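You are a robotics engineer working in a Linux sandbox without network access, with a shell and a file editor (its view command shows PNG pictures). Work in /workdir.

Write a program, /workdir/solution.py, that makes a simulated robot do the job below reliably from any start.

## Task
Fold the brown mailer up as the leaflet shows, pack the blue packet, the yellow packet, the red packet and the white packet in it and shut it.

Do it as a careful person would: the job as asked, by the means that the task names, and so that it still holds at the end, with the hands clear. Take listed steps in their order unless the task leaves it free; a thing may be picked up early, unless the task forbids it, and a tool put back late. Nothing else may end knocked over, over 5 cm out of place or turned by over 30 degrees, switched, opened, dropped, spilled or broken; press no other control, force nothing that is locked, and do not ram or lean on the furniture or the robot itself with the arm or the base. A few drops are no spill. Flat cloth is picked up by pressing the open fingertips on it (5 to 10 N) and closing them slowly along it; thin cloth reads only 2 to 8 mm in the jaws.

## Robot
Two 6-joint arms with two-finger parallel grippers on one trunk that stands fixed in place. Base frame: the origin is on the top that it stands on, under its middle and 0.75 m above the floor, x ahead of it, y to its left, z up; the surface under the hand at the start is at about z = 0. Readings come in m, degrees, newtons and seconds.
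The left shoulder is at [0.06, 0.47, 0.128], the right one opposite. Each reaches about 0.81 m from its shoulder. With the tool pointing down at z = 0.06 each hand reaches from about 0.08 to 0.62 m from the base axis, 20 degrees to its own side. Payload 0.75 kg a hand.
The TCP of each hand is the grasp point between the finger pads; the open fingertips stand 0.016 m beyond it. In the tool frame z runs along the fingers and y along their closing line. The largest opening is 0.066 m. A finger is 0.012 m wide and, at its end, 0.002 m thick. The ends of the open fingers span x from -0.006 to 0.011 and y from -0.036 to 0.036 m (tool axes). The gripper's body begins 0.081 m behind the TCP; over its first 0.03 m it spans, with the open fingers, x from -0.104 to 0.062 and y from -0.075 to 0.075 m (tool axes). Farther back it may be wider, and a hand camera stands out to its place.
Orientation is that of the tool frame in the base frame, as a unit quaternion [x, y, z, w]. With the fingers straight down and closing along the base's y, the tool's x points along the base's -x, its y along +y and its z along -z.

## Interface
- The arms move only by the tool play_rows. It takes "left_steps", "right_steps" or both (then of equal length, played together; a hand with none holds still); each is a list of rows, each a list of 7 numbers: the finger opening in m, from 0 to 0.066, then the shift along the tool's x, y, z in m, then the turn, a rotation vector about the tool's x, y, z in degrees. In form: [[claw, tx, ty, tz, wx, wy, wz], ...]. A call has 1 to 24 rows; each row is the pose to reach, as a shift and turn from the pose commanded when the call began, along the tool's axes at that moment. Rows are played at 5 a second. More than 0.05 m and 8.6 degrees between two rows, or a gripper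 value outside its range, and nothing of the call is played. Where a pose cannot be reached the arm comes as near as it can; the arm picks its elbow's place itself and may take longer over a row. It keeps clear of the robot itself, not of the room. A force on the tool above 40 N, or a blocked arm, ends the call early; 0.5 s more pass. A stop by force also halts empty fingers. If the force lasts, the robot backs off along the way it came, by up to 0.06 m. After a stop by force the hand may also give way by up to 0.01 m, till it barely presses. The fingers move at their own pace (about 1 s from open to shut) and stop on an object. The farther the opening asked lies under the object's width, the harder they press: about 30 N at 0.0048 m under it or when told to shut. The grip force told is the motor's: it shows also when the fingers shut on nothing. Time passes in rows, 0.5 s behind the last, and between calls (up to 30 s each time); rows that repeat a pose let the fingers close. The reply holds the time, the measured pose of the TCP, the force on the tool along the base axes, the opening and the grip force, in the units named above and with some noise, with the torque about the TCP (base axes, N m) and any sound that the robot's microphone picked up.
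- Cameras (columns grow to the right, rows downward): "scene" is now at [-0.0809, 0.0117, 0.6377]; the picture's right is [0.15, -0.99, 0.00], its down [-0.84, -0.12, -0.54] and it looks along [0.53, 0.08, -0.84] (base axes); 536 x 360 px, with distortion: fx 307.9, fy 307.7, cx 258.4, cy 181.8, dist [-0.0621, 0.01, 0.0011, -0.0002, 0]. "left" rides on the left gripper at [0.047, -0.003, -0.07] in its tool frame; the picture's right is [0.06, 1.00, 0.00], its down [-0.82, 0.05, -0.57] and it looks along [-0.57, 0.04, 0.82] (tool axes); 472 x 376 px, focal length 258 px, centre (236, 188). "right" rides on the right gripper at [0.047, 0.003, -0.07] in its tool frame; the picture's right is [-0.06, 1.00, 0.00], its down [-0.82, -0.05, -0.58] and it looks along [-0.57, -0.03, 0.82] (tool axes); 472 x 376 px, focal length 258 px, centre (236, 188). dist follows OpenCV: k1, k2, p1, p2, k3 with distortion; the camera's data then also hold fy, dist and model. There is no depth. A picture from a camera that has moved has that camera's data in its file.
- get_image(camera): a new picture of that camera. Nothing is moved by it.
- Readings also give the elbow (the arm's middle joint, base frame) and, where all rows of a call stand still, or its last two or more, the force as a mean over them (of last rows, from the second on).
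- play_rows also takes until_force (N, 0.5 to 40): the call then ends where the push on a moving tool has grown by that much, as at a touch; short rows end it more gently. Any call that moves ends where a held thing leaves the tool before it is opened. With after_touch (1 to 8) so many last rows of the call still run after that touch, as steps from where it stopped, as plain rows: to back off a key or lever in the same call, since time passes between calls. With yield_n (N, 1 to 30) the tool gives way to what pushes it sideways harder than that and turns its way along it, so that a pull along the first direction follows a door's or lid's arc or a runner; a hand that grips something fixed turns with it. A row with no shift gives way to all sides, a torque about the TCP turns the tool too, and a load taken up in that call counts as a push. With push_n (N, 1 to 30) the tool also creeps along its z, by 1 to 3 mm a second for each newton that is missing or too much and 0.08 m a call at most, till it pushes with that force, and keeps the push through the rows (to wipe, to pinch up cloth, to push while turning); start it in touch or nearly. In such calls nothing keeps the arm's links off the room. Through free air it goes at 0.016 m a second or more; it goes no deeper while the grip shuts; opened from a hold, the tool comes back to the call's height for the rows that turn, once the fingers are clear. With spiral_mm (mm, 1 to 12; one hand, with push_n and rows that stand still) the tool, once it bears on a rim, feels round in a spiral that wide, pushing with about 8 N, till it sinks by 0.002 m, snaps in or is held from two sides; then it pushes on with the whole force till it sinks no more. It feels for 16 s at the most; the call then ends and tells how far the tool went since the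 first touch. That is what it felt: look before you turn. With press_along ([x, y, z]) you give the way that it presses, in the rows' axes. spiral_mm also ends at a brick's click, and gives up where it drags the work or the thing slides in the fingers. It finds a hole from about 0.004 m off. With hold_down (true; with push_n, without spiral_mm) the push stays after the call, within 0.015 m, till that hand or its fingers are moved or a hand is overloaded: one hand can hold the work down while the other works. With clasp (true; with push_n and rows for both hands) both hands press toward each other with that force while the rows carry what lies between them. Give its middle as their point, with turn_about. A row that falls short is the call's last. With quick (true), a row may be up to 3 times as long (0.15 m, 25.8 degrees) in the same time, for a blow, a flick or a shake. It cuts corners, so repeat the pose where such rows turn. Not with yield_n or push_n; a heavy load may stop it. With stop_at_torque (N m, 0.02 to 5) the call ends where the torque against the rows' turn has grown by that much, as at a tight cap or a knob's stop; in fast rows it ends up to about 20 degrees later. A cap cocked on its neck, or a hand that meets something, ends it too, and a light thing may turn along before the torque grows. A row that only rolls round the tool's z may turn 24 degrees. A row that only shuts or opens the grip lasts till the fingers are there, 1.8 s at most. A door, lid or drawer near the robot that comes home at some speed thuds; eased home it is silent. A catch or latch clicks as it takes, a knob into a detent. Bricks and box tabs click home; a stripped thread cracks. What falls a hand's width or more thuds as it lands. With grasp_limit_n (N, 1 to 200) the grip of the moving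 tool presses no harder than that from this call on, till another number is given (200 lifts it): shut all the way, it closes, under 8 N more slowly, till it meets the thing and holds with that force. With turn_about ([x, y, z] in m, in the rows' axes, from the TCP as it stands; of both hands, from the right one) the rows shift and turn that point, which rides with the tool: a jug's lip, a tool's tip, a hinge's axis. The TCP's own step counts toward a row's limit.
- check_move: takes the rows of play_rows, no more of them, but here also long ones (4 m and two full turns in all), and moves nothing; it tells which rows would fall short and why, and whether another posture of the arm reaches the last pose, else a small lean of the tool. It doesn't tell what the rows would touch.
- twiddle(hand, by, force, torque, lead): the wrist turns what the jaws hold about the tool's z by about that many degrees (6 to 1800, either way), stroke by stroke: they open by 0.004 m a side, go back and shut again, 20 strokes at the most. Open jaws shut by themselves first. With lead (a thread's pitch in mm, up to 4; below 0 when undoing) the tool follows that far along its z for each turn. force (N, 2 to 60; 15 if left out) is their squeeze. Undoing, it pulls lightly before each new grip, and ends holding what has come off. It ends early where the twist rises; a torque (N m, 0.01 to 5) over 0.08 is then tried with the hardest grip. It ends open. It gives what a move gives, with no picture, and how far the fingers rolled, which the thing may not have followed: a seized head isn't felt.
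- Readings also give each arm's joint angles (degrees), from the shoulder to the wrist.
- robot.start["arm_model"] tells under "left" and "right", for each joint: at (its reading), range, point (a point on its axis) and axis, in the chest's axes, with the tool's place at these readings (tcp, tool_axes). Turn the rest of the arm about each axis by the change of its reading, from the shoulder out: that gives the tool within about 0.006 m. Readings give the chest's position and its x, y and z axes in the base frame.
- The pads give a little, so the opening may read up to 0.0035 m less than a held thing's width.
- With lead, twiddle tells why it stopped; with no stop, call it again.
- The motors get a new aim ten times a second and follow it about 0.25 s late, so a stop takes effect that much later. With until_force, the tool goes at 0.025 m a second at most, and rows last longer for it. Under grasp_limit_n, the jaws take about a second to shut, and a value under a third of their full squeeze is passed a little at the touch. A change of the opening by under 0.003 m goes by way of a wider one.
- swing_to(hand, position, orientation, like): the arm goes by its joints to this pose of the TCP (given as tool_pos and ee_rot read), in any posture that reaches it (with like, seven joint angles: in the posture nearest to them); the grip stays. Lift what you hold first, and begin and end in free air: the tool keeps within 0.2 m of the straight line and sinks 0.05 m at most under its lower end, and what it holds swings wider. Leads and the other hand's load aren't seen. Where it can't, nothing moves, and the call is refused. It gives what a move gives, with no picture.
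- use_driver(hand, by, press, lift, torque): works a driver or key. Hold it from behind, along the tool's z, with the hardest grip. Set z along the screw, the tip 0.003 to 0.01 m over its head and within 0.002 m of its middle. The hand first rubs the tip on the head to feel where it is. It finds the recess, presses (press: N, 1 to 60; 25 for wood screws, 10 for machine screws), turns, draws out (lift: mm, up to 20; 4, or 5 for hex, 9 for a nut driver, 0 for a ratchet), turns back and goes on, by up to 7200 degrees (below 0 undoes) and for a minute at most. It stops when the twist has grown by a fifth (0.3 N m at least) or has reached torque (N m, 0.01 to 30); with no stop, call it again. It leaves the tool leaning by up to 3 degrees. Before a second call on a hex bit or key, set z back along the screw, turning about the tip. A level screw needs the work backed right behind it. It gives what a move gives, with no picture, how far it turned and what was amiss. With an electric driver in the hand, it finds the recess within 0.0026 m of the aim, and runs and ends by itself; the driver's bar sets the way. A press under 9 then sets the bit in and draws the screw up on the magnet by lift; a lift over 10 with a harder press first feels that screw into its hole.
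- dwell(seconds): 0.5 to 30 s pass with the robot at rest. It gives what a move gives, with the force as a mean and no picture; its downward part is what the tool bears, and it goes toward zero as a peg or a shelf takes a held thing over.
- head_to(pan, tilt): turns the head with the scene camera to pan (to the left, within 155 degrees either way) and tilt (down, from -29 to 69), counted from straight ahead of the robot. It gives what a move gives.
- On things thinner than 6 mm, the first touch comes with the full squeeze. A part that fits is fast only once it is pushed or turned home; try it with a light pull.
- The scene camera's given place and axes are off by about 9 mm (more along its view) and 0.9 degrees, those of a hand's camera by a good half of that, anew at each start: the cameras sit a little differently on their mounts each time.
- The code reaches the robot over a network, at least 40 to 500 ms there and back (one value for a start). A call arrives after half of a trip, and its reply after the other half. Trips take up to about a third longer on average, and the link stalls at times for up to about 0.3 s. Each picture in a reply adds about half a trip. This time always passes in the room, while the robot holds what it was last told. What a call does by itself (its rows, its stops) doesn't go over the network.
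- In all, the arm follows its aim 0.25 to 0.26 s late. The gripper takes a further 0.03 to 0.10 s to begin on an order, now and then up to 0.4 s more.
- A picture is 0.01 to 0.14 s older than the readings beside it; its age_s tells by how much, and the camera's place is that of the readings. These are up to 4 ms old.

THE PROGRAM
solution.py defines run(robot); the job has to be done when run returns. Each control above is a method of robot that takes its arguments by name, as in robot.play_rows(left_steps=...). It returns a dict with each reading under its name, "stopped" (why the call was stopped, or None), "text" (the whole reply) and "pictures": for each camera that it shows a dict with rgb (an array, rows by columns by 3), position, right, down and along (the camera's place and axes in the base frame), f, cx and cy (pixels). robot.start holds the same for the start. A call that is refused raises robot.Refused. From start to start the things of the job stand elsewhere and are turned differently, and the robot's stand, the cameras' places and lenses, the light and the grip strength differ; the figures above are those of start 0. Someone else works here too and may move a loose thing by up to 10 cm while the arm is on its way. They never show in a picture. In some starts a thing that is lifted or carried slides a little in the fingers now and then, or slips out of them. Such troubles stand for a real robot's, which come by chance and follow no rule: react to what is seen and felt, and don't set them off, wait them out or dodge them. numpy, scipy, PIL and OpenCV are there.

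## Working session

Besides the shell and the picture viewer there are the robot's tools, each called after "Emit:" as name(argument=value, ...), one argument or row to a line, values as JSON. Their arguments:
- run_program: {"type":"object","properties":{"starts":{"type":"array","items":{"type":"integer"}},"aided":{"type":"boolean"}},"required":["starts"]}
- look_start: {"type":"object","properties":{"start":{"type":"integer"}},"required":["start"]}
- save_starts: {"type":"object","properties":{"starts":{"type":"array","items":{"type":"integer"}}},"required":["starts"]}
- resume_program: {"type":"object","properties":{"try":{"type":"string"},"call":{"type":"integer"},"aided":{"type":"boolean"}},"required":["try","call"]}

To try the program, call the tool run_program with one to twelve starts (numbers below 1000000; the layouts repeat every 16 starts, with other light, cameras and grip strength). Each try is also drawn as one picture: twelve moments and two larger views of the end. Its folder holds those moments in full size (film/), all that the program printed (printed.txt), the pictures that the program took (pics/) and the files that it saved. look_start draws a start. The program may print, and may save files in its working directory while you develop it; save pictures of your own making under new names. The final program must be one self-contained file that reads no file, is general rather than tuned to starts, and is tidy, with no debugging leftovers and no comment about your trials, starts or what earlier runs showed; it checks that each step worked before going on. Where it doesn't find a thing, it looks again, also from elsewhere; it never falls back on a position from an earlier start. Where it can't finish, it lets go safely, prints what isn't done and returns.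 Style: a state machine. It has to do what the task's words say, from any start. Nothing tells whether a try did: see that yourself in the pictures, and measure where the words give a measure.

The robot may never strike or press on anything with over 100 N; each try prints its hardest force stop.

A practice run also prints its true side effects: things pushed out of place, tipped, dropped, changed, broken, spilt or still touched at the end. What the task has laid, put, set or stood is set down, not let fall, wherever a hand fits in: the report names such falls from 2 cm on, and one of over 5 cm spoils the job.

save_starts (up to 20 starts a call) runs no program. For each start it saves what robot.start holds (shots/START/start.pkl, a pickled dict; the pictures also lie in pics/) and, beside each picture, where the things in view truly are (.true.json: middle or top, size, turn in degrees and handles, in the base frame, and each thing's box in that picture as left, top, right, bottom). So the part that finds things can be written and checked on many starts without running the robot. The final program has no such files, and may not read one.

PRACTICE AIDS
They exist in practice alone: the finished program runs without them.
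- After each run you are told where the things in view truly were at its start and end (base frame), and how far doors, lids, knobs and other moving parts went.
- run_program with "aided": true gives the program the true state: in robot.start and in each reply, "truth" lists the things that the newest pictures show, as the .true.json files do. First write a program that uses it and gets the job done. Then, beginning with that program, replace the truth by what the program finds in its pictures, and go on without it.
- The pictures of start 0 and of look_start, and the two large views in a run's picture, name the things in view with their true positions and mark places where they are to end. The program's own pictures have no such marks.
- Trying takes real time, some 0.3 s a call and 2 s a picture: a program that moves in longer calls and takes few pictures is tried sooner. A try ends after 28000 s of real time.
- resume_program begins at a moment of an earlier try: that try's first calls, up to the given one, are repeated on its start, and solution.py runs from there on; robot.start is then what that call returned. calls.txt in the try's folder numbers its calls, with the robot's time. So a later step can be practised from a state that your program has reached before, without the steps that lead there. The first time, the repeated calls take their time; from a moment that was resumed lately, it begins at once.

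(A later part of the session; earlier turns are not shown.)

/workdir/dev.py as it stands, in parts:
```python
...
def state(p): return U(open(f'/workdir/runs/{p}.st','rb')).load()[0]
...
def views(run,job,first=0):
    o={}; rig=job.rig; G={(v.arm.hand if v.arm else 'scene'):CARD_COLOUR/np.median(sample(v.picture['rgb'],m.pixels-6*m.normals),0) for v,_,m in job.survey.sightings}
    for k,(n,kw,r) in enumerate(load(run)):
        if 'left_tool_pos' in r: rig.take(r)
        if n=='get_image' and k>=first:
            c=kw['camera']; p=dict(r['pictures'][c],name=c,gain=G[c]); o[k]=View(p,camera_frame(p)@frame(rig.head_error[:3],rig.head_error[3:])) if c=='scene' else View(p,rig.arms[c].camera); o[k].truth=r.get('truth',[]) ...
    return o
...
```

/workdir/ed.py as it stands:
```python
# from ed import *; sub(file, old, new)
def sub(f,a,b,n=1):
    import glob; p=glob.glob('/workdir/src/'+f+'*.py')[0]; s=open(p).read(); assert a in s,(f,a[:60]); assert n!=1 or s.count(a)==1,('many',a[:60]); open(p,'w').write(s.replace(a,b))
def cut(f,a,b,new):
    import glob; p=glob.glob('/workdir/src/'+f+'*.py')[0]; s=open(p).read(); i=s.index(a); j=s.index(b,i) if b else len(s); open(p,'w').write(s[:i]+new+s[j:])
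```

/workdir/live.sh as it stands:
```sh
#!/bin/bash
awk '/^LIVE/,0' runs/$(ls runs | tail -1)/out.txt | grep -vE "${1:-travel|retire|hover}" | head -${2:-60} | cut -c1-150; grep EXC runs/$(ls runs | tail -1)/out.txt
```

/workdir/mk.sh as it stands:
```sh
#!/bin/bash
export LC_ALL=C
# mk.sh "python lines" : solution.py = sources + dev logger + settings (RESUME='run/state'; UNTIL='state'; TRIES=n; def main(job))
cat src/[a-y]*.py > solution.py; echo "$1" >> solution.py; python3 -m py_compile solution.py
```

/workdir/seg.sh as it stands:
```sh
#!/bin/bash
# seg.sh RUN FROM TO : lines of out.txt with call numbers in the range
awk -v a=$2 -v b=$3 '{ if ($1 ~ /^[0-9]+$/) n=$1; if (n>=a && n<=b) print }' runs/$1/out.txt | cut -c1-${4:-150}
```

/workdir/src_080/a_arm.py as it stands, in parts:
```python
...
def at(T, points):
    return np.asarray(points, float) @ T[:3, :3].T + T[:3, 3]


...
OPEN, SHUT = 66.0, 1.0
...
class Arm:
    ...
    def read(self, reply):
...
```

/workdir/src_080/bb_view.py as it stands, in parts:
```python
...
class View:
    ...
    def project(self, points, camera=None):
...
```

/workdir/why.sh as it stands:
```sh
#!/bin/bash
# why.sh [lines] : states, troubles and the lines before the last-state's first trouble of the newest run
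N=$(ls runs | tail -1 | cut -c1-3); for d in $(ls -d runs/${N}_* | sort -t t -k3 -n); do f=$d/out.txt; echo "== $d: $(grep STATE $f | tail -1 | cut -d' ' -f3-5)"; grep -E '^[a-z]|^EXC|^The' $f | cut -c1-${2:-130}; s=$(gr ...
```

Emit:
run_program(
  starts=[2,3,5,9,10,12],
  aided=true,
)

```text
start 2: the program ran to its end; ended at 1466 s after 510 calls; force stops 1, the hardest at 41 N; side effects: none; picture: runs/080_start2/film.png
truly, at the start (base frame, m): brown mailer middle [0.096, 0.29, 0.002], turned -88.0 degrees; blue packet middle [0.376, 0.109, 0.008], turned 13.0 degrees; brown mailer inside top [0.1, 0.29, 0.003], turned -88.0 degrees; yellow packet middle [0.233, 0.055, 0.008], turned -90.0 degrees; red packet middle [0.502, 0.428, 0.008], turned 22.0 degrees; white packet middle [0.304, -0.028, 0.008], turned -69.0 degrees; leaflet middle [0.494, -0.56, 0.133], turned -90.0 degrees; large grey hook middle [0.301, -0.376, 0.005], turned -10.0 degrees; brown mailer left lid wing middle [0.288, 0.417, 0.002], turned to 0.0 degrees (shut 90.0, open 0.0); brown mailer left back ear middle [0.188, 0.428, 0.002], turned to 0.0 degrees (shut 90.0, open 0.0); brown mailer lid middle [0.29, 0.296, 0.002], turned to -0.0 degrees (shut 90.0, open 0.0); brown mailer tuck flap middle [0.383, 0.299, 0.002], turned to -0.0 degrees (shut 90.0, open 0.0); brown mailer back wall middle [0.194, 0.293, 0.002], turned to -0.0 degrees (shut 90.0, open 0.0); white neck cover middle [0.275, -0.26, 0.007], turned -78.0 degrees; teal dryer arm middle [0.475, 0.548, 0.008], turned -173.0 degrees; brown mailer left outer wall middle [0.092, 0.43, 0.002], turned to 0.0 degrees (shut 90.0, open 0.0)
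truly, at the end (base frame, m): white neck cover middle [0.275, -0.26, 0.007], turned -78.0 degrees; wide steel spring middle [0.2, -0.235, 0.01], turned -70.0 degrees; black grip pad middle [0.195, -0.305, 0.004], turned -105.0 degrees; large grey hook middle [0.301, -0.376, 0.005], turned -10.0 degrees; white hanger lever middle [0.094, -0.216, 0.004], turned -85.0 degrees; brown mailer right wall top middle [0.232, -0.018, 0.065], turned to 77.5 degrees (shut 90.0, open 0.0); blue hanger jaw middle [0.074, -0.293, 0.012], turned -96.0 degrees; brown mailer left wall top middle [0.241, 0.192, 0.065], turned to 79.7 degrees (shut 90.0, open 0.0); brown mailer right outer wall middle [0.231, -0.022, 0.033], turned to 89.7 degrees (shut 90.0, open 0.0); brown mailer right inner wall middle [0.232, -0.015, 0.035], turned to 101.7 degrees (shut 90.0, open 0.0); teal dryer arm middle [0.475, 0.548, 0.008], turned -173.0 degrees; brown mailer left outer wall middle [0.242, 0.195, 0.033], turned to 89.6 degrees (shut 90.0, open 0.0); brown mailer right front ear middle [0.192, -0.017, 0.035], turned to 89.6 degrees (shut 90.0, open 0.0); brown mailer left inner wall middle [0.241, 0.188, 0.035], turned to 99.6 degrees (shut 90.0, open 0.0); brown mailer left lid wing middle [0.241, 0.183, 0.039], turned to 91.5 degrees (shut 90.0, open 0.0); brown mailer left front ear middle [0.202, 0.193, 0.035], turned to 89.6 degrees (shut 90.0, open 0.0)
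truly, parts that move: brown mailer left lid wing turns from 90 (shut) to 0 (open) degrees: 0 at the start, 0 to 172 on the way, 91.5 at the end; brown mailer left back ear turns from 90 (shut) to 0 (open) degrees: 0 at the start, 0 to 172 on the way, 89.6 at the end; brown mailer lid turns from 90 (shut) to 0 (open) degrees: -0 at the start, -3.8 to 90.8 on the way, 90.8 at the end; brown mailer tuck flap turns from 90 (shut) to 0 (open) degrees: -0 at the start, -1.8 to 117.4 on the way, 88.6 at the end; brown mailer back wall turns from 90 (shut) to 0 (open) degrees: -0 at the start, -0.6 to 140.5 on the way, 91.2 at the end; brown mailer left outer wall turns from 90 (shut) to 0 (open) degrees: 0 at the start, 0 to 90.8 on the way, 89.6 at the end; brown mailer right lid wing turns from 90 (shut) to 0 (open) degrees: 0 at the start, 0 to 172 on the way, 93.4 at the end; brown mailer right back ear turns from 90 (shut) to 0 (open) degrees: 0 at the start, -33.3 to 164.7 on the way, 89.6 at the end

start 3: the program ran to its end; ended at 987 s after 353 calls; force stops 1, the hardest at 48 N; side effects: none; picture: runs/080_start3/film.png
truly, at the start (base frame, m): brown mailer middle [0.18, 0.286, 0.002], turned -74.0 degrees; blue packet middle [0.576, 0.231, 0.008], turned 8.0 degrees; brown mailer inside top [0.184, 0.287, 0.003], turned -74.0 degrees; yellow packet middle [0.363, 0.071, 0.008], turned 23.0 degrees; red packet middle [0.555, 0.342, 0.008], turned -81.0 degrees; white packet middle [0.375, -0.059, 0.008], turned -82.0 degrees; leaflet middle [0.494, -0.56, 0.133], turned -90.0 degrees; large grey hook middle [0.301, -0.376, 0.005], turned -10.0 degrees; brown mailer back wall middle [0.275, 0.312, 0.002], turned to -0.0 degrees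 (shut 90.0, open 0.0); brown mailer lid middle [0.368, 0.338, 0.002], turned to -0.0 degrees (shut 90.0, open 0.0); white neck cover middle [0.275, -0.26, 0.007], turned -78.0 degrees; brown mailer left lid wing middle [0.337, 0.454, 0.002], turned to 0.0 degrees (shut 90.0, open 0.0); brown mailer left back ear middle [0.237, 0.442, 0.002], turned to 0.0 degrees (shut 90.0, open 0.0); brown mailer right lid wing middle [0.401, 0.222, 0.002], turned to 0.0 degrees (shut 90.0, open 0.0); brown mailer right back ear middle [0.31, 0.182, 0.002], turned to 0.0 degrees (shut 90.0, open 0.0); brown mailer tuck flap middle [0.457, 0.363, 0.002], turned to -0.0 degrees (shut 90.0, open 0.0)
truly, at the end (base frame, m): brown mailer middle [0.244, 0.083, 0.002], turned -89.0 degrees; blue packet middle [0.576, 0.231, 0.008], turned 8.0 degrees; brown mailer inside top [0.248, 0.083, 0.003], turned -89.0 degrees; yellow packet middle [0.498, 0.5, 0.008], turned 74.0 degrees; red packet middle [0.555, 0.342, 0.008], turned -81.0 degrees; white packet middle [0.413, 0.481, 0.008], turned 37.0 degrees; white neck cover middle [0.275, -0.26, 0.007], turned -78.0 degrees; wide steel spring middle [0.2, -0.235, 0.01], turned -70.0 degrees; black grip pad middle [0.195, -0.305, 0.004], turned -105.0 degrees; brown mailer right inner wall middle [0.246, -0.066, 0.063], turned to 67.5 degrees (shut 90.0, open 0.0); brown mailer right lid wing middle [0.35, -0.036, 0.125], turned to 0.0 degrees (shut 90.0, open 0.0); large grey hook middle [0.301, -0.376, 0.005], turned -10.0 degrees; brown mailer right wall top middle [0.246, -0.083, 0.035], turned to 29.1 degrees (shut 90.0, open 0.0); brown mailer left lid wing middle [0.347, 0.205, 0.125], turned to 0.6 degrees (shut 90.0, open 0.0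); brown mailer left inner wall middle [0.242, 0.292, 0.003], turned to 0.8 degrees (shut 90.0, open 0.0); white hanger lever middle [0.094, -0.216, 0.004], turned -85.0 degrees
truly, parts that move: brown mailer back wall turns from 90 (shut) to 0 (open) degrees: -0 at the start, -0.5 to 140.7 on the way, 73.1 at the end; brown mailer lid turns from 90 (shut) to 0 (open) degrees: -0 at the start, -0.8 to 0.9 on the way, -0.3 at the end; brown mailer left lid wing turns from 90 (shut) to 0 (open) degrees: 0 at the start, 0 to 0.9 on the way, 0.6 at the end; brown mailer left back ear turns from 90 (shut) to 0 (open) degrees: 0 at the start, -1.1 to 169.5 on the way, 75.7 at the end; brown mailer right lid wing turns from 90 (shut) to 0 (open) degrees: 0 at the start, 0 to 0.1 on the way, 0 at the end; brown mailer right back ear turns from 90 (shut) to 0 (open) degrees: 0 at the start, -32.9 to 164.9 on the way, 83.2 at the end; brown mailer tuck flap turns from 90 (shut) to 0 (open) degrees: -0 at the start, -2.3 to 0.8 on the way, -1 at the end; brown mailer left outer wall turns from 90 (shut) to 0 (open) degrees: 0 at the start, 0 to 9.3 on the way, 0.6 at the end

start 5: the program ran to its end; ended at 1389 s after 541 calls; force stops 0; side effects: none; picture: runs/080_start5/film.png
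truly, at the start (base frame, m): brown mailer middle [0.136, 0.254, 0.002], turned -104.0 degrees; blue packet middle [0.362, 0.079, 0.01], turned 127.0 degrees; brown mailer inside top [0.14, 0.253, 0.003], turned -104.0 degrees; yellow packet middle [0.226, -0.07, 0.008], turned -86.0 degrees; red packet middle [0.554, 0.227, 0.008], turned -3.0 degrees; white packet middle [0.342, -0.06, 0.008], turned 111.0 degrees; brown mailer right lid wing middle [0.299, 0.091, 0.002], turned to -0.0 degrees (shut 90.0, open 0.0); brown mailer right back ear middle [0.199, 0.1, 0.002], turned to 0.0 degrees (shut 90.0, open 0.0); brown mailer left lid wing middle [0.355, 0.325, 0.002], turned to 0.0 degrees (shut 90.0, open 0.0); brown mailer left back ear middle [0.262, 0.362, 0.002], turned to 0.0 degrees (shut 90.0, open 0.0); leaflet middle [0.541, -0.101, 0.133], turned -92.0 degrees; brown mailer right inner wall middle [0.087, 0.051, 0.002], turned to 0.0 degrees (shut 90.0, open 0.0); brown mailer right wall top middle [0.095, 0.084, 0.002], turned to 0.0 degrees (shut 90.0, open 0.0); brown mailer lid middle [0.325, 0.208, 0.002], turned to -0.0 degrees (shut 90.0, open 0.0); teal dryer arm middle [0.475, 0.548, 0.008], turned -173.0 degrees; brown mailer right outer wall middle [0.104, 0.118, 0.002], turned to 0.0 degrees (shut 90.0, open 0.0)
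truly, at the end (base frame, m): white neck cover middle [0.275, -0.26, 0.007], turned -78.0 degrees; wide steel spring middle [0.2, -0.235, 0.01], turned -70.0 degrees; black grip pad middle [0.195, -0.305, 0.004], turned -105.0 degrees; large grey hook middle [0.301, -0.376, 0.005], turned -10.0 degrees; white hanger lever middle [0.094, -0.216, 0.004], turned -85.0 degrees; brown mailer right wall top middle [0.241, -0.018, 0.065], turned to 76.8 degrees (shut 90.0, open 0.0); brown mailer left wall top middle [0.257, 0.192, 0.065], turned to 78.7 degrees (shut 90.0, open 0.0); blue hanger jaw middle [0.074, -0.293, 0.012], turned -96.0 degrees; brown mailer right outer wall middle [0.24, -0.021, 0.033], turned to 89.7 degrees (shut 90.0, open 0.0); teal dryer arm middle [0.475, 0.548, 0.008], turned -173.0 degrees; brown mailer left outer wall middle [0.258, 0.195, 0.033], turned to 89.7 degrees (shut 90.0, open 0.0); brown mailer right inner wall middle [0.241, -0.014, 0.035], turned to 102.3 degrees (shut 90.0, open 0.0); brown mailer left inner wall middle [0.257, 0.188, 0.035], turned to 100.5 degrees (shut 90.0, open 0.0); brown mailer left lid wing middle [0.256, 0.184, 0.039], turned to 90.9 degrees (shut 90.0, open 0.0); brown mailer right front ear middle [0.201, -0.014, 0.035], turned to 89.6 degrees (shut 90.0, open 0.0); leaflet middle [0.541, -0.101, 0.133], turned -92.0 degrees
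truly, parts that move: brown mailer right lid wing turns from 90 (shut) to 0 (open) degrees: -0 at the start, -0 to 172 on the way, 90.6 at the end; brown mailer right back ear turns from 90 (shut) to 0 (open) degrees: 0 at the start, -32.4 to 163.8 on the way, 89.6 at the end; brown mailer left lid wing turns from 90 (shut) to 0 (open) degrees: 0 at the start, 0 to 172 on the way, 90.9 at the end; brown mailer left back ear turns from 90 (shut) to 0 (open) degrees: 0 at the start, -1.2 to 169.6 on the way, 89.6 at the end; brown mailer right inner wall turns from 90 (shut) to 0 (open) degrees: 0 at the start, 0 to 111 on the way, 102.3 at the end; brown mailer right wall top turns from 90 (shut) to 0 (open) degrees: 0 at the start, 0 to 88.6 on the way, 76.8 at the end; brown mailer lid turns from 90 (shut) to 0 (open) degrees: -0 at the start, -2.9 to 90.8 on the way, 90.8 at the end; brown mailer right outer wall turns from 90 (shut) to 0 (open) degrees: 0 at the start, 0 to 90.4 on the way, 89.7 at the end

start 9: the program ran to its end; ended at 1088 s after 440 calls; force stops 2, the hardest at 51 N; side effects: none; picture: runs/080_start9/film.png
truly, at the start (base frame, m): brown mailer middle [0.066, 0.284, 0.002], turned -93.0 degrees; blue packet middle [0.497, 0.398, 0.008], turned 20.0 degrees; brown mailer inside top [0.07, 0.284, 0.003], turned -93.0 degrees; yellow packet middle [0.121, -0.051, 0.008], turned 117.0 degrees; red packet middle [0.456, 0.298, 0.008], turned -72.0 degrees; white packet middle [0.365, 0.043, 0.008], turned -46.0 degrees; leaflet middle [0.494, -0.56, 0.133], turned -90.0 degrees; large grey hook middle [0.301, -0.376, 0.005], turned -10.0 degrees; brown mailer left lid wing middle [0.269, 0.393, 0.002],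 turned to 0.0 degrees (shut 90.0, open 0.0); brown mailer tuck flap middle [0.352, 0.267, 0.002], turned to -0.0 degrees (shut 90.0, open 0.0); brown mailer lid middle [0.26, 0.273, 0.002], turned to -0.0 degrees (shut 90.0, open 0.0); white neck cover middle [0.275, -0.26, 0.007], turned -78.0 degrees; brown mailer left back ear middle [0.17, 0.413, 0.002], turned to 0.0 degrees (shut 90.0, open 0.0); teal dryer arm middle [0.475, 0.548, 0.008], turned -173.0 degrees; black grip pad middle [0.195, -0.305, 0.004], turned -105.0 degrees; white hanger frame middle [0.157, -0.56, 0.01], turned -90.0 degrees
truly, at the end (base frame, m): brown mailer middle [0.251, 0.083, 0.002], turned -89.0 degrees; blue packet middle [0.497, 0.398, 0.008], turned 20.0 degrees; brown mailer inside top [0.255, 0.083, 0.003], turned -89.0 degrees; yellow packet middle [0.366, 0.571, 0.008], turned 54.0 degrees; red packet middle [0.444, 0.468, 0.008], turned 0.0 degrees; white packet middle [0.352, 0.467, 0.008], turned 0.0 degrees; white neck cover middle [0.275, -0.26, 0.007], turned -78.0 degrees; wide steel spring middle [0.2, -0.235, 0.01], turned -70.0 degrees; black grip pad middle [0.195, -0.305, 0.004], turned -105.0 degrees; large grey hook middle [0.301, -0.376, 0.005], turned -10.0 degrees; brown mailer left lid wing middle [0.354, 0.206, 0.125], turned to 0.6 degrees (shut 90.0, open 0.0); brown mailer right wall top middle [0.255, -0.067, 0.052], turned to 38.2 degrees (shut 90.0, open 0.0); brown mailer right lid wing middle [0.36, -0.035, 0.125], turned to 0.1 degrees (shut 90.0, open 0.0); brown mailer right inner wall middle [0.254, -0.039, 0.069], turned to 66.8 degrees (shut 90.0, open 0.0); brown mailer left inner wall middle [0.246, 0.292, 0.003], turned to 0.1 degrees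 (shut 90.0, open 0.0); white hanger lever middle [0.094, -0.216, 0.004], turned -85.0 degrees
truly, parts that move: brown mailer left lid wing turns from 90 (shut) to 0 (open) degrees: 0 at the start, 0 to 0.9 on the way, 0.6 at the end; brown mailer tuck flap turns from 90 (shut) to 0 (open) degrees: -0 at the start, -2 to 0.1 on the way, -0.6 at the end; brown mailer lid turns from 90 (shut) to 0 (open) degrees: -0 at the start, -0.7 to 0.5 on the way, -0.6 at the end; brown mailer left back ear turns from 90 (shut) to 0 (open) degrees: 0 at the start, -1.2 to 170.8 on the way, 83.5 at the end; brown mailer back wall turns from 90 (shut) to 0 (open) degrees: -0 at the start, -0.6 to 140.3 on the way, 72.6 at the end; brown mailer right lid wing turns from 90 (shut) to 0 (open) degrees: 0 at the start, 0 to 0.1 on the way, 0.1 at the end; brown mailer right back ear turns from 90 (shut) to 0 (open) degrees: 0 at the start, -32.7 to 165.9 on the way, 85.2 at the end; brown mailer right outer wall turns from 90 (shut) to 0 (open) degrees: 0 at the start, 0 to 90.4 on the way, 48.5 at the end

start 10: the program ran to its end; ended at 1117 s after 444 calls; force stops 3, the hardest at 41 N; side effects: none; picture: runs/080_start10/film.png
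truly, at the start (base frame, m): brown mailer middle [0.07, 0.288, 0.002], turned -78.0 degrees; blue packet middle [0.463, 0.284, 0.008], turned 138.0 degrees; brown mailer inside top [0.074, 0.289, 0.003], turned -78.0 degrees; yellow packet middle [0.101, -0.052, 0.008], turned -168.0 degrees; red packet middle [0.348, -0.103, 0.008], turned 82.0 degrees; white packet middle [0.489, 0.156, 0.008], turned 58.0 degrees; brown mailer right back ear middle [0.193, 0.177, 0.002], turned to 0.0 degrees (shut 90.0, open 0.0); brown mailer right inner wall middle [0.114, 0.084, 0.002], turned to 0.0 degrees (shut 90.0, open 0.0); brown mailer right lid wing middle [0.287, 0.211, 0.002], turned to 0.0 degrees (shut 90.0, open 0.0); brown mailer right wall top middle [0.107, 0.117, 0.002], turned to 0.0 degrees (shut 90.0, open 0.0); brown mailer right outer wall middle [0.099, 0.151, 0.002], turned to 0.0 degrees (shut 90.0, open 0.0); brown mailer left lid wing middle [0.237, 0.447, 0.002], turned to 0.0 degrees (shut 90.0, open 0.0); leaflet middle [0.538, -0.119, 0.133], turned -90.0 degrees; brown mailer tuck flap middle [0.351, 0.348, 0.002], turned to -0.0 degrees (shut 90.0, open 0.0); wide steel spring middle [0.2, -0.235, 0.01], turned -70.0 degrees; teal dryer arm middle [0.475, 0.548, 0.008], turned -173.0 degrees
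truly, at the end (base frame, m): brown mailer middle [0.248, 0.087, 0.002], turned -88.0 degrees; blue packet middle [0.44, 0.475, 0.008], turned -180.0 degrees; brown mailer inside top [0.252, 0.087, 0.003], turned -88.0 degrees; yellow packet middle [0.347, 0.474, 0.008], turned 35.0 degrees; red packet middle [0.539, 0.48, 0.008], turned 72.0 degrees; white packet middle [0.486, 0.401, 0.008], turned -9.0 degrees; white neck cover middle [0.275, -0.26, 0.007], turned -78.0 degrees; wide steel spring middle [0.2, -0.235, 0.01], turned -70.0 degrees; black grip pad middle [0.195, -0.305, 0.004], turned -105.0 degrees; large grey hook middle [0.301, -0.376, 0.005], turned -10.0 degrees; brown mailer left lid wing middle [0.35, 0.211, 0.125], turned to 0.4 degrees (shut 90.0, open 0.0); brown mailer right wall top middle [0.254, -0.062, 0.054], turned to 36.8 degrees (shut 90.0, open 0.0); brown mailer right lid wing middle [0.359, -0.03, 0.125], turned to 0.1 degrees (shut 90.0, open 0.0); brown mailer left inner wall middle [0.24, 0.296, 0.004], turned to 1.1 degrees (shut 90.0, open 0.0); brown mailer right inner wall middle [0.253, -0.033, 0.069], turned to 69.7 degrees (shut 90.0, open 0.0); white hanger lever middle [0.094, -0.216, 0.004], turned -85.0 degrees
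truly, parts that move: brown mailer right back ear turns from 90 (shut) to 0 (open) degrees: 0 at the start, -33.2 to 165.2 on the way, 84.6 at the end; brown mailer right inner wall turns from 90 (shut) to 0 (open) degrees: 0 at the start, 0 to 120.1 on the way, 69.7 at the end; brown mailer right lid wing turns from 90 (shut) to 0 (open) degrees: 0 at the start, 0 to 0.1 on the way, 0.1 at the end; brown mailer right wall top turns from 90 (shut) to 0 (open) degrees: 0 at the start, 0 to 85 on the way, 36.8 at the end; brown mailer right outer wall turns from 90 (shut) to 0 (open) degrees: 0 at the start, 0 to 90.4 on the way, 50.3 at the end; brown mailer left lid wing turns from 90 (shut) to 0 (open) degrees: 0 at the start, 0 to 0.6 on the way, 0.4 at the end; brown mailer tuck flap turns from 90 (shut) to 0 (open) degrees: -0 at the start, -1.6 to -0 on the way, -0.7 at the end; brown mailer lid turns from 90 (shut) to 0 (open) degrees: 0 at the start, -0.8 to 0.6 on the way, -0.4 at the end

start 12: the program ran to its end; ended at 1401 s after 528 calls; force stops 0; side effects: none; picture: runs/080_start12/film.png
truly, at the start (base frame, m): brown mailer middle [0.095, 0.289, 0.002], turned -89.0 degrees; blue packet middle [0.264, -0.009, 0.008], turned 107.0 degrees; brown mailer inside top [0.099, 0.289, 0.003], turned -89.0 degrees; yellow packet middle [0.076, -0.089, 0.008], turned 78.0 degrees; red packet middle [0.592, 0.239, 0.008], turned 103.0 degrees; white packet middle [0.323, 0.087, 0.008], turned 14.0 degrees; brown mailer left lid wing middle [0.288, 0.415, 0.002], turned to 0.0 degrees (shut 90.0, open 0.0); brown mailer tuck flap middle [0.382, 0.297, 0.002], turned to -0.0 degrees (shut 90.0, open 0.0); brown mailer right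 lid wing middle [0.294, 0.174, 0.002], turned to 0.0 degrees (shut 90.0, open 0.0); brown mailer right back ear middle [0.195, 0.157, 0.002], turned to 0.0 degrees (shut 90.0, open 0.0); brown mailer lid middle [0.29, 0.294, 0.002], turned to -0.0 degrees (shut 90.0, open 0.0); leaflet middle [0.533, -0.094, 0.133], turned -87.0 degrees; brown mailer right inner wall middle [0.1, 0.08, 0.002], turned to 0.0 degrees (shut 90.0, open 0.0); teal dryer arm middle [0.475, 0.548, 0.008], turned -173.0 degrees; brown mailer right wall top middle [0.1, 0.115, 0.002], turned to 0.0 degrees (shut 90.0, open 0.0); brown mailer left back ear middle [0.188, 0.427, 0.002], turned to 0.0 degrees (shut 90.0, open 0.0)
truly, at the end (base frame, m): white neck cover middle [0.275, -0.26, 0.007], turned -78.0 degrees; wide steel spring middle [0.2, -0.235, 0.01], turned -70.0 degrees; black grip pad middle [0.195, -0.305, 0.004], turned -105.0 degrees; large grey hook middle [0.301, -0.376, 0.005], turned -10.0 degrees; brown mailer right wall top middle [0.243, -0.021, 0.065], turned to 76.6 degrees (shut 90.0, open 0.0); white hanger lever middle [0.094, -0.216, 0.004], turned -85.0 degrees; brown mailer left wall top middle [0.252, 0.189, 0.065], turned to 78.5 degrees (shut 90.0, open 0.0); brown mailer right outer wall middle [0.243, -0.024, 0.033], turned to 89.7 degrees (shut 90.0, open 0.0); blue hanger jaw middle [0.074, -0.293, 0.012], turned -96.0 degrees; brown mailer right inner wall middle [0.243, -0.017, 0.035], turned to 102.6 degrees (shut 90.0, open 0.0); teal dryer arm middle [0.475, 0.548, 0.008], turned -173.0 degrees; brown mailer right front ear middle [0.203, -0.019, 0.035], turned to 89.6 degrees (shut 90.0, open 0.0); brown mailer left outer wall middle [0.252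, 0.192, 0.033], turned to 89.7 degrees (shut 90.0, open 0.0); brown mailer left inner wall middle [0.252, 0.185, 0.035], turned to 100.7 degrees (shut 90.0, open 0.0); brown mailer left lid wing middle [0.251, 0.18, 0.039], turned to 92.3 degrees (shut 90.0, open 0.0); leaflet middle [0.533, -0.094, 0.133], turned -87.0 degrees
truly, parts that move: brown mailer left lid wing turns from 90 (shut) to 0 (open) degrees: 0 at the start, 0 to 172 on the way, 92.3 at the end; brown mailer tuck flap turns from 90 (shut) to 0 (open) degrees: -0 at the start, -1.5 to 117.4 on the way, 88.6 at the end; brown mailer right lid wing turns from 90 (shut) to 0 (open) degrees: 0 at the start, 0 to 172 on the way, 90.6 at the end; brown mailer right back ear turns from 90 (shut) to 0 (open) degrees: 0 at the start, -33.5 to 163.9 on the way, 89.6 at the end; brown mailer lid turns from 90 (shut) to 0 (open) degrees: -0 at the start, -2.4 to 90.8 on the way, 90.8 at the end; brown mailer right inner wall turns from 90 (shut) to 0 (open) degrees: 0 at the start, 0 to 111 on the way, 102.6 at the end; brown mailer right wall top turns from 90 (shut) to 0 (open) degrees: 0 at the start, -0.1 to 88.1 on the way, 76.6 at the end; brown mailer left back ear turns from 90 (shut) to 0 (open) degrees: 0 at the start, -1.1 to 170.2 on the way, 89.6 at the end
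```

```bash
cd /workdir && ./why.sh 0
```

```text
== runs/080_start2: shut_lid call 486
spread blank: stopped in row 9 (left hand): the force on the tool passed its limit at 41 N (the readings are from after the stop);
The mailer is folded, packed and shut.
== runs/080_start3: roll_right_wall3 call 323
roll right wall: stopped in row 9 (right hand): the force on the tool passed its limit at 48 N (the readings are from after the st
roll right wall: the tabs did not click into the floor
roll right wall: the right wall was not lifted
== runs/080_start5: shut_lid call 517
The mailer is folded, packed and shut.
== runs/080_start9: roll_right_wall3 call 405
spread blank: stopped in row 8 (left hand): the force on the tool passed its limit at 51 N (the readings are from after the stop);
spread blank: stopped in row 8 (left hand): the force on the tool passed its limit at 46 N (the readings are from after the stop);
roll right wall: the tabs did not click into the floor
roll right wall: the tabs did not click into the floor
roll right wall: the tabs did not click into the floor
== runs/080_start10: roll_right_wall3 call 407
spread blank: stopped in row 9 (left hand): the force on the tool passed its limit at 41 N (the readings are from after the stop);
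roll right wall: stopped in row 7 (right hand): the force on the tool passed its limit at 40 N (the readings are from after the st
roll right wall: stopped in row 7 (right hand): the force on the tool passed its limit at 40 N (the readings are from after the st
roll right wall: the tabs did not click into the floor
== runs/080_start12: shut_lid call 504
The mailer is folded, packed and shut.
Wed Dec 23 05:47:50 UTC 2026
```

```bash
cd /workdir && for s in 3 9 10; do echo == $s; awk '/STATE roll_right_wall /,/^roll right|STATE roll_left/' runs/080_start$s/out.txt | grep -E "roll_right_wall|curl|pinch|seat_side|STOP|TEXT" | grep -v "travel\|hover" | tail -n +7 | head -12| cut -c1-130; done; for s in 2 5 12; do echo == $s; grep -E "\.(roll_right_wall|curl|pinch|seat)|TEXT" runs/080_start$s/out.txt | sed -E 's/ M[^ ]+//; s/ .[fb]e=[0-9]+//g; s/ .ow=[0-9]+//g; s/_side//; s/^[0-9]+ +//; s/ e[^ ]+//' | tr '\n' ';'; done
```

```text
== 3
273  .roll_right_wall l e-5,-3,5 F-3,3,28 w14.3 bw=73 lbe=88
274 LOOK roll_right_wall q268 246,87,-89 err -4.5,-3.1,-0.6 lfe=88(80)
275  .roll_right_wall l e-2,-3,4 F-4,-1,24 w8.1 
276 LOOK roll_right_wall q269 246,88,-89 err -4.2,-2.7,-0.5 lfe=88(80)
278  .curl_side r e4,-2,1 F-5,-12,4 w58.0 rbe=97 rfe=92 riw=41 row=90 rwt=43
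279  .roll_right_wall l e2,3,1 F2,-1,0 w16.2 lfe=73
STOP 280 stopped in row 9 (right hand): the force on the tool passed its limit at 48 N (the readings are from after the stop); the
282  .pinch_side r e0,-0,0 F-4,-11,-3 w44.5 lfe=74 rbe=89 rfe=90 riw=98 row=89 rwt=20
== 9
344  .roll_right_wall l e-0,0,0 F-0,-1,18 w9.9 bw=87 fw=91 lbe=88 lfe=80
345 LOOK roll_right_wall q257 247,84,-89 err -1.9,0.5,0.2
347  .curl_side r e2,-1,1 F-4,-11,2 w58.2 rbe=90 rfe=90 riw=12 row=90 rwt=69
348  .roll_right_wall l e-1,0,1 F-1,0,3 w21.1 bw=84 fw=85
349  .pinch_side r e-1,1,2 F1,4,6 w32.0 lbe=87 lfe=79 riw=73 rwt=89
350  .pinch_side r e1,1,0 F2,6,-10 w8.6 M249,85,4/-90/2 bw=85 lbe=90 lfe=82 riw=111 rwt=69
351  .pinch_side r e-0,-2,-3 F-2,-3,1 w29.4 M249,85,2/-90/0 fw=86 lbe=88 lfe=80 riw=103 row=89
352  .withdraw<pinch_side r e2,-0,2 F1,1,-6 w50.6 M249,84,2/-90/0 lfe=78 rbe=85 rfe=88 riw=62 row=51 rwt=45
353  .roll_right_wall l e-1,1,0 F-0,1,-7 w23.0 bw=72 fw=77 lbe=87 lfe=77
358  .seat_side r e2,6,9 F1,6,30 w5.8 rbe=95 riw=68 row=56 rwt=43
359  .seat_side r e2,1,-0 F2,2,-5 w4.8 rbe=85 riw=62 row=51
362  .seat_side r e2,4,9 F4,8,32 w5.8 rbe=93 riw=69 row=53 rwt=42
== 10
348  .roll_right_wall l e-0,-1,2 F0,1,22 w11.0 M244,89,2/-90/0 bw=86 fw=89 lbe=88 lfe=75
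349 LOOK roll_right_wall q244 247,88,-89 err 3.3,-0.8,0.5 lfe=88(75)
351  .curl_side r e3,0,0 F-4,-10,2 w58.3 rbe=90 rfe=90 riw=11 row=90 rwt=70
352  .roll_right_wall l e-1,-1,1 F4,0,5 w22.6 bw=84 fw=84 lbe=86 lfe=73
353  .pinch_side r e-0,2,1 F-1,2,6 w31.9 riw=75 rwt=85
354  .pinch_side r e1,-1,-2 F4,8,-8 w8.4 M245,90,5/-89/2 lbe=87 lfe=75 riw=111 rwt=69
355  .pinch_side r e0,-1,-1 F0,2,4 w29.0 M245,90,2/-89/0 fw=85 lbe=86 lfe=72 riw=101 row=89
356  .withdraw<pinch_side r e1,-2,-0 F0,3,-7 w49.9 M245,89,2/-89/0 lfe=71 rbe=85 rfe=87 riw=62 row=51 rwt=44
357  .roll_right_wall l e2,-2,-1 F1,-0,-8 w23.8 bw=72 fw=77 lbe=84 lfe=70
362  .seat_side r e0,8,9 F1,3,29 w7.0 rbe=97 riw=73 row=58 rwt=37
363  .seat_side r e1,1,0 F1,2,-6 w5.5 rbe=85 rfe=83 riw=62 row=51 rwt=39
366  .seat_side r e2,3,9 F0,0,31 w5.5 rbe=89 rfe=82 riw=69 row=45 rwt=45
== 2
.roll_right_wall l F0,1,19 w21.2 bw=83 fw=85;.roll_right_wall l F-0,-0,18 w10.7 bw=88 fw=92;.curl r F-6,-13,2 w58.0 riw=13 rwt=68;.roll_right_wall l F2,-1,4 w22.5 bw=84 fw=85 riw=12;.pinch r F1,4,6 w32.5 riw=71 rwt=89;.pinch r F2,6,-8 w8.4 bw=85 fw=87 riw=111 rwt=69;.pinch r F0,1,4 w28.6 riw=105 rwt=74;.roll_right_wall l F1,-0,-7 w23.7;TEXT 324 ['heard: click, click'];.seat r F-0,-2,25 w4.6 bw=84 fw=84 riw=99 rwt=80;.seat r F1,1,-6 w4.4;.curl l F1,2,6 w58.2 liw=12 lwt=68;.pinch l F-0,-3,6 w31.7 liw=72 lwt=89;.pinch l F1,-1,-10 w8.4 liw=111 lwt=69;.pinch l F1,-1,3 w29.4 liw=108 lwt=71;TEXT 352 ['heard: click, click'];.seat l F2,-4,31 w5.3 liw=98 lwt=81;.seat l F-0,-1,-6 w5.0 ;== 5
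.roll_right_wall l F0,-0,21 w21.6 bw=81 fw=83;.roll_right_wall l F-2,1,22 w10.8 bw=86 fw=90;.curl r F-4,-11,3 w57.7 riw=12 rwt=68;.roll_right_wall l F0,1,2 w22.3 bw=84 fw=84;.pinch r F1,3,6 w32.2 fw=85 riw=72 rwt=89;.pinch r F2,3,-10 w8.5 riw=111 rwt=69;.pinch r F0,1,4 w28.5 riw=108 rwt=72;.roll_right_wall l F2,0,-8 w23.7;.seat r F3,8,29 w5.1 fw=84 riw=103 rwt=76;.seat r F2,4,-5 w4.8 riw=102 rwt=78;TEXT 308 ['heard: click, click'];.seat r F-2,-7,26 w4.8 riw=99 rwt=80;.seat r F2,4,-6 w4.8;.curl l F1,2,6 w58.0 liw=12 lwt=68;.pinch l F-1,-3,8 w32.7 bw=85 liw=75 lwt=88;.pinch l F1,-3,-11 w8.5 liw=110 lwt=70;.pinch l F-0,-0,4 w29.0 liw=106 lwt=73;TEXT 336 ['heard: click, click'];.seat l F-1,2,26 w5.7 liw=99 lwt=80;.seat l F1,-2,-8 w5.7;== 12
.roll_right_wall l F-2,2,23 w21.2 bw=82 fw=88;.roll_right_wall l F-3,5,26 w13.0 bw=86 fw=92;.curl r F-4,-12,3 w58.2 riw=13 rwt=68;.roll_right_wall l F-1,2,3 w22.2 bw=84 fw=88;.pinch r F1,4,5 w32.2 riw=72 rwt=88;.pinch r F1,3,-9 w8.4 bw=85 fw=89 riw=111 rwt=69;.pinch r F0,1,3 w28.8 riw=107 rwt=72;.roll_right_wall l F2,1,-7 w23.6 bw=84;.seat r F2,6,27 w4.8 fw=84 riw=101 rwt=78;TEXT 320 ['heard: click, click'];.seat r F1,1,-6 w5.0 riw=99 rwt=80;.curl l F1,2,6 w57.8 liw=12 lwt=69 riw=101;.pinch l F0,-3,6 w32.6 liw=74 lwt=89 rwt=79;.pinch l F1,-2,-12 w8.4 bw=85 liw=111 lwt=69;.pinch l F1,-2,3 w29.4 bw=84 liw=108 lwt=71;TEXT 347 ['heard: click, click'];.seat l F2,-2,30 w4.8 liw=99 lwt=80;.seat l F0,-1,-7 w5.0;
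```

```bash
cd /workdir && ./seg.sh 080_start3 262 273 | grep -v "hover\|retire"; python3 - <<'E'
from ed import *
cut('d_',"HOOK = ","PINCH = ",'''HOOK = [(215, 65, 22, SHUT), (200, 65, 22, SHUT), (165, 97, 22, 20), (115, 105, 22, 40), (90, 86, 25, 40), (85, 71, 25, 35)]
CUP = [(150, 85, 25, OPEN), (110, 78, 25, OPEN), (90, 76, 25, 48), (85, 71, 25, 35)]  # for a side that is partly rolled already
CURL = [(85, 60, 20, 35), (87, 50, 10, 31), (86, 38, 0, 31), (84, 12, 0, 31)]
''')
E
python3 - <<'E'
exec(open('dev.py').read())
run='080_start3'; j=state(run+'/roll_right_wall'); V=views(run,j,270); T=[]
for k in (272,274,276):
    v=V[k]; c=v.project(at(j.mailer.box,(-90,0,50))).astype(int); T.append(cv2.resize(np.uint8((v.rgb*1.5).clip(0,255))[c[1]-45:c[1]+45,c[0]-55:c[0]+55],None,fx=3,fy=3,interpolation=cv2.INTER_CUBIC))
cv2.imwrite('v.png',np.hstack(T)[...,::-1])
E
./mk.sh "TRIES=1; RESUME='080_start10/roll_right_wall'; UPTO=350; UNTIL='pack'"; grep "STATE roll" runs/080_start10/out.txt;  ./seg.sh 080_start10 366 375 | cut -c1-120
```

```text
262  .withdraw<leave_floor l e-0,0,1 F-0,-1,-7 w0.0 lfe=79
265 LOOK roll_right_wall q267 246,88,-89 err -4.8,-2.5,-0.7 lfe=88(79)
268  .press_ears l e-2,-1,-1 F5,-3,-6 w0.0 fw=78 lfe=78
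269  .press_ears l e-1,-0,0 F-2,-1,-8 w0.0 bw=74
270  .press_ears l e-3,-1,1 F2,0,12 w29.4 bw=79 fw=88 lbe=90 lfe=80
271  .roll_right_wall l e-3,-1,2 F1,-1,19 w22.7 bw=82 fw=92 low=0
272 LOOK roll_right_wall q232 246,88,-89 err -4.3,-2.9,-0.6 lfe=88(80)
273  .roll_right_wall l e-5,-3,5 F-3,3,28 w14.3 bw=73 lbe=88
313 STATE roll_right_wall call 313 M236,86,2/-91/0
375 STATE roll_right_wall2 call 375 M245,89,2/-89/0 riw=62 rwt=42
407 STATE roll_right_wall3 call 407 M247,86,2/-88/0 liw=1 riw=66 rwt=40
366  .seat_side r e2,3,9 F0,0,31 w5.5 rbe=89 rfe=82 riw=69 row=45 rwt=45
367  .seat_side r e3,-2,-1 F1,3,-5 w5.5 rbe=81 rfe=77 riw=62 row=40 rwt=44
368  .travel<hover r e2,-0,-0 F6,16,1 w5.5 riw=63 row=41
369  .hover<seat_side r e2,0,1 F0,1,7 w5.8 riw=68 rwt=47
STOP 370 stopped in row 7 (right hand): the force on the tool passed its limit at 40 N (the readings are from after the 
372  .seat_side r e-0,-0,1 F-3,-8,-3 w5.8 fw=76 rbe=89 rfe=86 riw=72 row=47 rwt=41
roll right wall: stopped in row 7 (right hand): the force on the tool passed its limit at 40 N (the readings are from af
373  .withdraw<let_go r e-0,-1,0 F1,3,-6 w25.8 rbe=84 riw=62 row=45
374  .retire r e0,0,-0 F5,12,2 w25.8 
375  .travel<retire r e-1,-0,-1 F6,7,2 w25.8 
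375 STATE roll_right_wall2 call 375 M245,89,2/-89/0 riw=62 rwt=42
```

View /workdir/v.png

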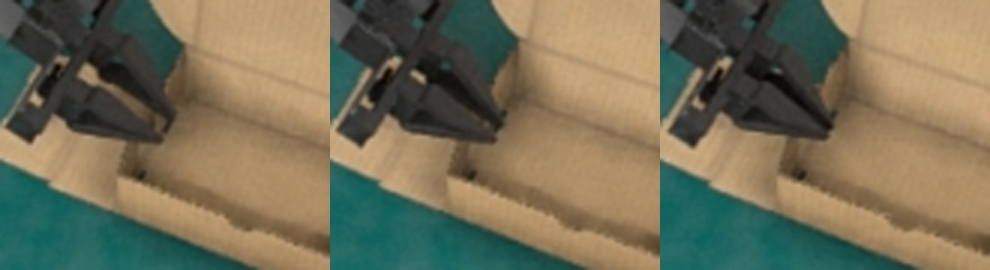

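Emit:
resume_program(
  try="080_start10",
  call=350,
  aided=true,
)

```text
start 10: the program ran to its end; ended at 1004 s after 39 calls; force stops 1, the hardest at 41 N; side effects: none; picture: runs/081_start10/film.png
truly, at the start (base frame, m): brown mailer middle [0.07, 0.288, 0.002], turned -78.0 degrees; blue packet middle [0.463, 0.284, 0.008], turned 138.0 degrees; brown mailer inside top [0.074, 0.289, 0.003], turned -78.0 degrees; yellow packet middle [0.101, -0.052, 0.008], turned -168.0 degrees; red packet middle [0.348, -0.103, 0.008], turned 82.0 degrees; white packet middle [0.489, 0.156, 0.008], turned 58.0 degrees; brown mailer right back ear middle [0.193, 0.177, 0.002], turned to 0.0 degrees (shut 90.0, open 0.0); brown mailer right inner wall middle [0.114, 0.084, 0.002], turned to 0.0 degrees (shut 90.0, open 0.0); brown mailer right lid wing middle [0.287, 0.211, 0.002], turned to 0.0 degrees (shut 90.0, open 0.0); brown mailer right wall top middle [0.107, 0.117, 0.002], turned to 0.0 degrees (shut 90.0, open 0.0); brown mailer right outer wall middle [0.099, 0.151, 0.002], turned to 0.0 degrees (shut 90.0, open 0.0); brown mailer left lid wing middle [0.237, 0.447, 0.002], turned to 0.0 degrees (shut 90.0, open 0.0); leaflet middle [0.538, -0.119, 0.133], turned -90.0 degrees; brown mailer tuck flap middle [0.351, 0.348, 0.002], turned to -0.0 degrees (shut 90.0, open 0.0); wide steel spring middle [0.2, -0.235, 0.01], turned -70.0 degrees; teal dryer arm middle [0.475, 0.548, 0.008], turned -173.0 degrees
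truly, at the end (base frame, m): brown mailer middle [0.23, 0.083, 0.002], turned -90.0 degrees; blue packet middle [0.44, 0.475, 0.008], turned -180.0 degrees; brown mailer inside top [0.234, 0.083, 0.003], turned -90.0 degrees; yellow packet middle [0.347, 0.474, 0.008], turned 35.0 degrees; red packet middle [0.539, 0.48, 0.008], turned 72.0 degrees; white packet middle [0.486, 0.401, 0.008], turned -9.0 degrees; white neck cover middle [0.275, -0.26, 0.007], turned -78.0 degrees; wide steel spring middle [0.2, -0.235, 0.01], turned -70.0 degrees; black grip pad middle [0.195, -0.305, 0.004], turned -105.0 degrees; brown mailer right lid wing middle [0.31, -0.038, 0.13], turned to 0.1 degrees (shut 90.0, open 0.0); brown mailer left lid wing middle [0.311, 0.203, 0.13], turned to 0.4 degrees (shut 90.0, open 0.0); brown mailer left inner wall middle [0.231, 0.286, 0.027], turned to -0.9 degrees (shut 90.0, open 0.0); large grey hook middle [0.301, -0.376, 0.005], turned -10.0 degrees; white hanger lever middle [0.094, -0.216, 0.004], turned -85.0 degrees; brown mailer right wall top middle [0.229, -0.022, 0.065], turned to 76.6 degrees (shut 90.0, open 0.0); brown mailer left wall top middle [0.231, 0.257, 0.008], turned to 31.6 degrees (shut 90.0, open 0.0)
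truly, parts that move: brown mailer right back ear turns from 90 (shut) to 0 (open) degrees: 0 at the start, -33.2 to 165.2 on the way, 89.5 at the end; brown mailer right inner wall turns from 90 (shut) to 0 (open) degrees: 0 at the start, 0 to 110.8 on the way, 100.5 at the end; brown mailer right lid wing turns from 90 (shut) to 0 (open) degrees: 0 at the start, 0 to 0.1 on the way, 0.1 at the end; brown mailer right wall top turns from 90 (shut) to 0 (open) degrees: 0 at the start, 0 to 90.1 on the way, 76.6 at the end; brown mailer right outer wall turns from 90 (shut) to 0 (open) degrees: 0 at the start, 0 to 90.4 on the way, 89.7 at the end; brown mailer left lid wing turns from 90 (shut) to 0 (open) degrees: 0 at the start, 0 to 0.6 on the way, 0.4 at the end; brown mailer tuck flap turns from 90 (shut) to 0 (open) degrees: -0 at the start, -1.6 to -0 on the way, -0.7 at the end; brown mailer lid turns from 90 (shut) to 0 (open) degrees: 0 at the start, -0.7 to 0.6 on the way, -0.5 at the end
```

```bash
cd /workdir && ./live.sh "travel|retire|hover|LOOK|get_under|raise_side|bear" 30
```

```text
LIVE
351  .curl_side r e1,2,4 F-4,-8,4 w35.1 M245,88,2/-89/0 bw=87 fw=90 lbe=86 lfe=73 rbe=90 rfe=90 riw=12 row=90 rwt=62
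352  .roll_right_wall l e-1,1,1 F-1,-0,5 w22.6 bw=83 fw=84 lbe=84 lfe=70
353  .pinch_side r e-1,2,2 F1,2,6 w31.3 bw=85 lbe=83 lfe=69 riw=68 row=89 rwt=90
354  .pinch_side r e2,-1,-1 F3,6,-8 w8.4 M246,90,3/-89/1 fw=86 lbe=85 lfe=71 riw=111 rwt=69
355  .pinch_side r e1,-2,-2 F-2,-5,2 w29.3 M246,90,2/-89/0 lbe=84 lfe=70 riw=104 rwt=75
356  .withdraw<pinch_side r e2,-1,0 F1,3,-6 w50.5 
357  .roll_right_wall l e-1,1,-1 F1,0,-8 w23.8 
362  .seat_side r e0,-1,2 F-2,-6,24 w6.1 bw=84 fw=84 riw=101 rwt=78
363  .seat_side r e-0,-0,2 F1,3,-6 w5.8 M246,89,2/-89/0 riw=100 rwt=79
TEXT 366 ['heard: click, click']
366  .seat_side r e1,1,2 F3,8,33 w6.4 row=90
367  .seat_side r e3,-1,1 F1,3,-7 w5.8 
369 STATE roll_left_wall call 369 M246,89,2/-89/0 rwt=80
372  .__init__<hold_side r e2,-2,-3 F0,2,6 w8.4 M246,88,2/-89/0 lbe=84 riw=100
374  .carry<bring r e-1,1,-2 F0,1,4 w8.4 M229,85,2/-90/0
roll left wall: the left wall was not lifted
386  .withdraw<let_go r e1,1,1 F0,2,-7 w28.4 
Not done: "roll left wall" and the steps after it. Packed: nothing.
END M230,83,2/-90/0 lwt=32 b -392,210,-90 y -391,117,125 r -396,309,162 w -317,256,81
```

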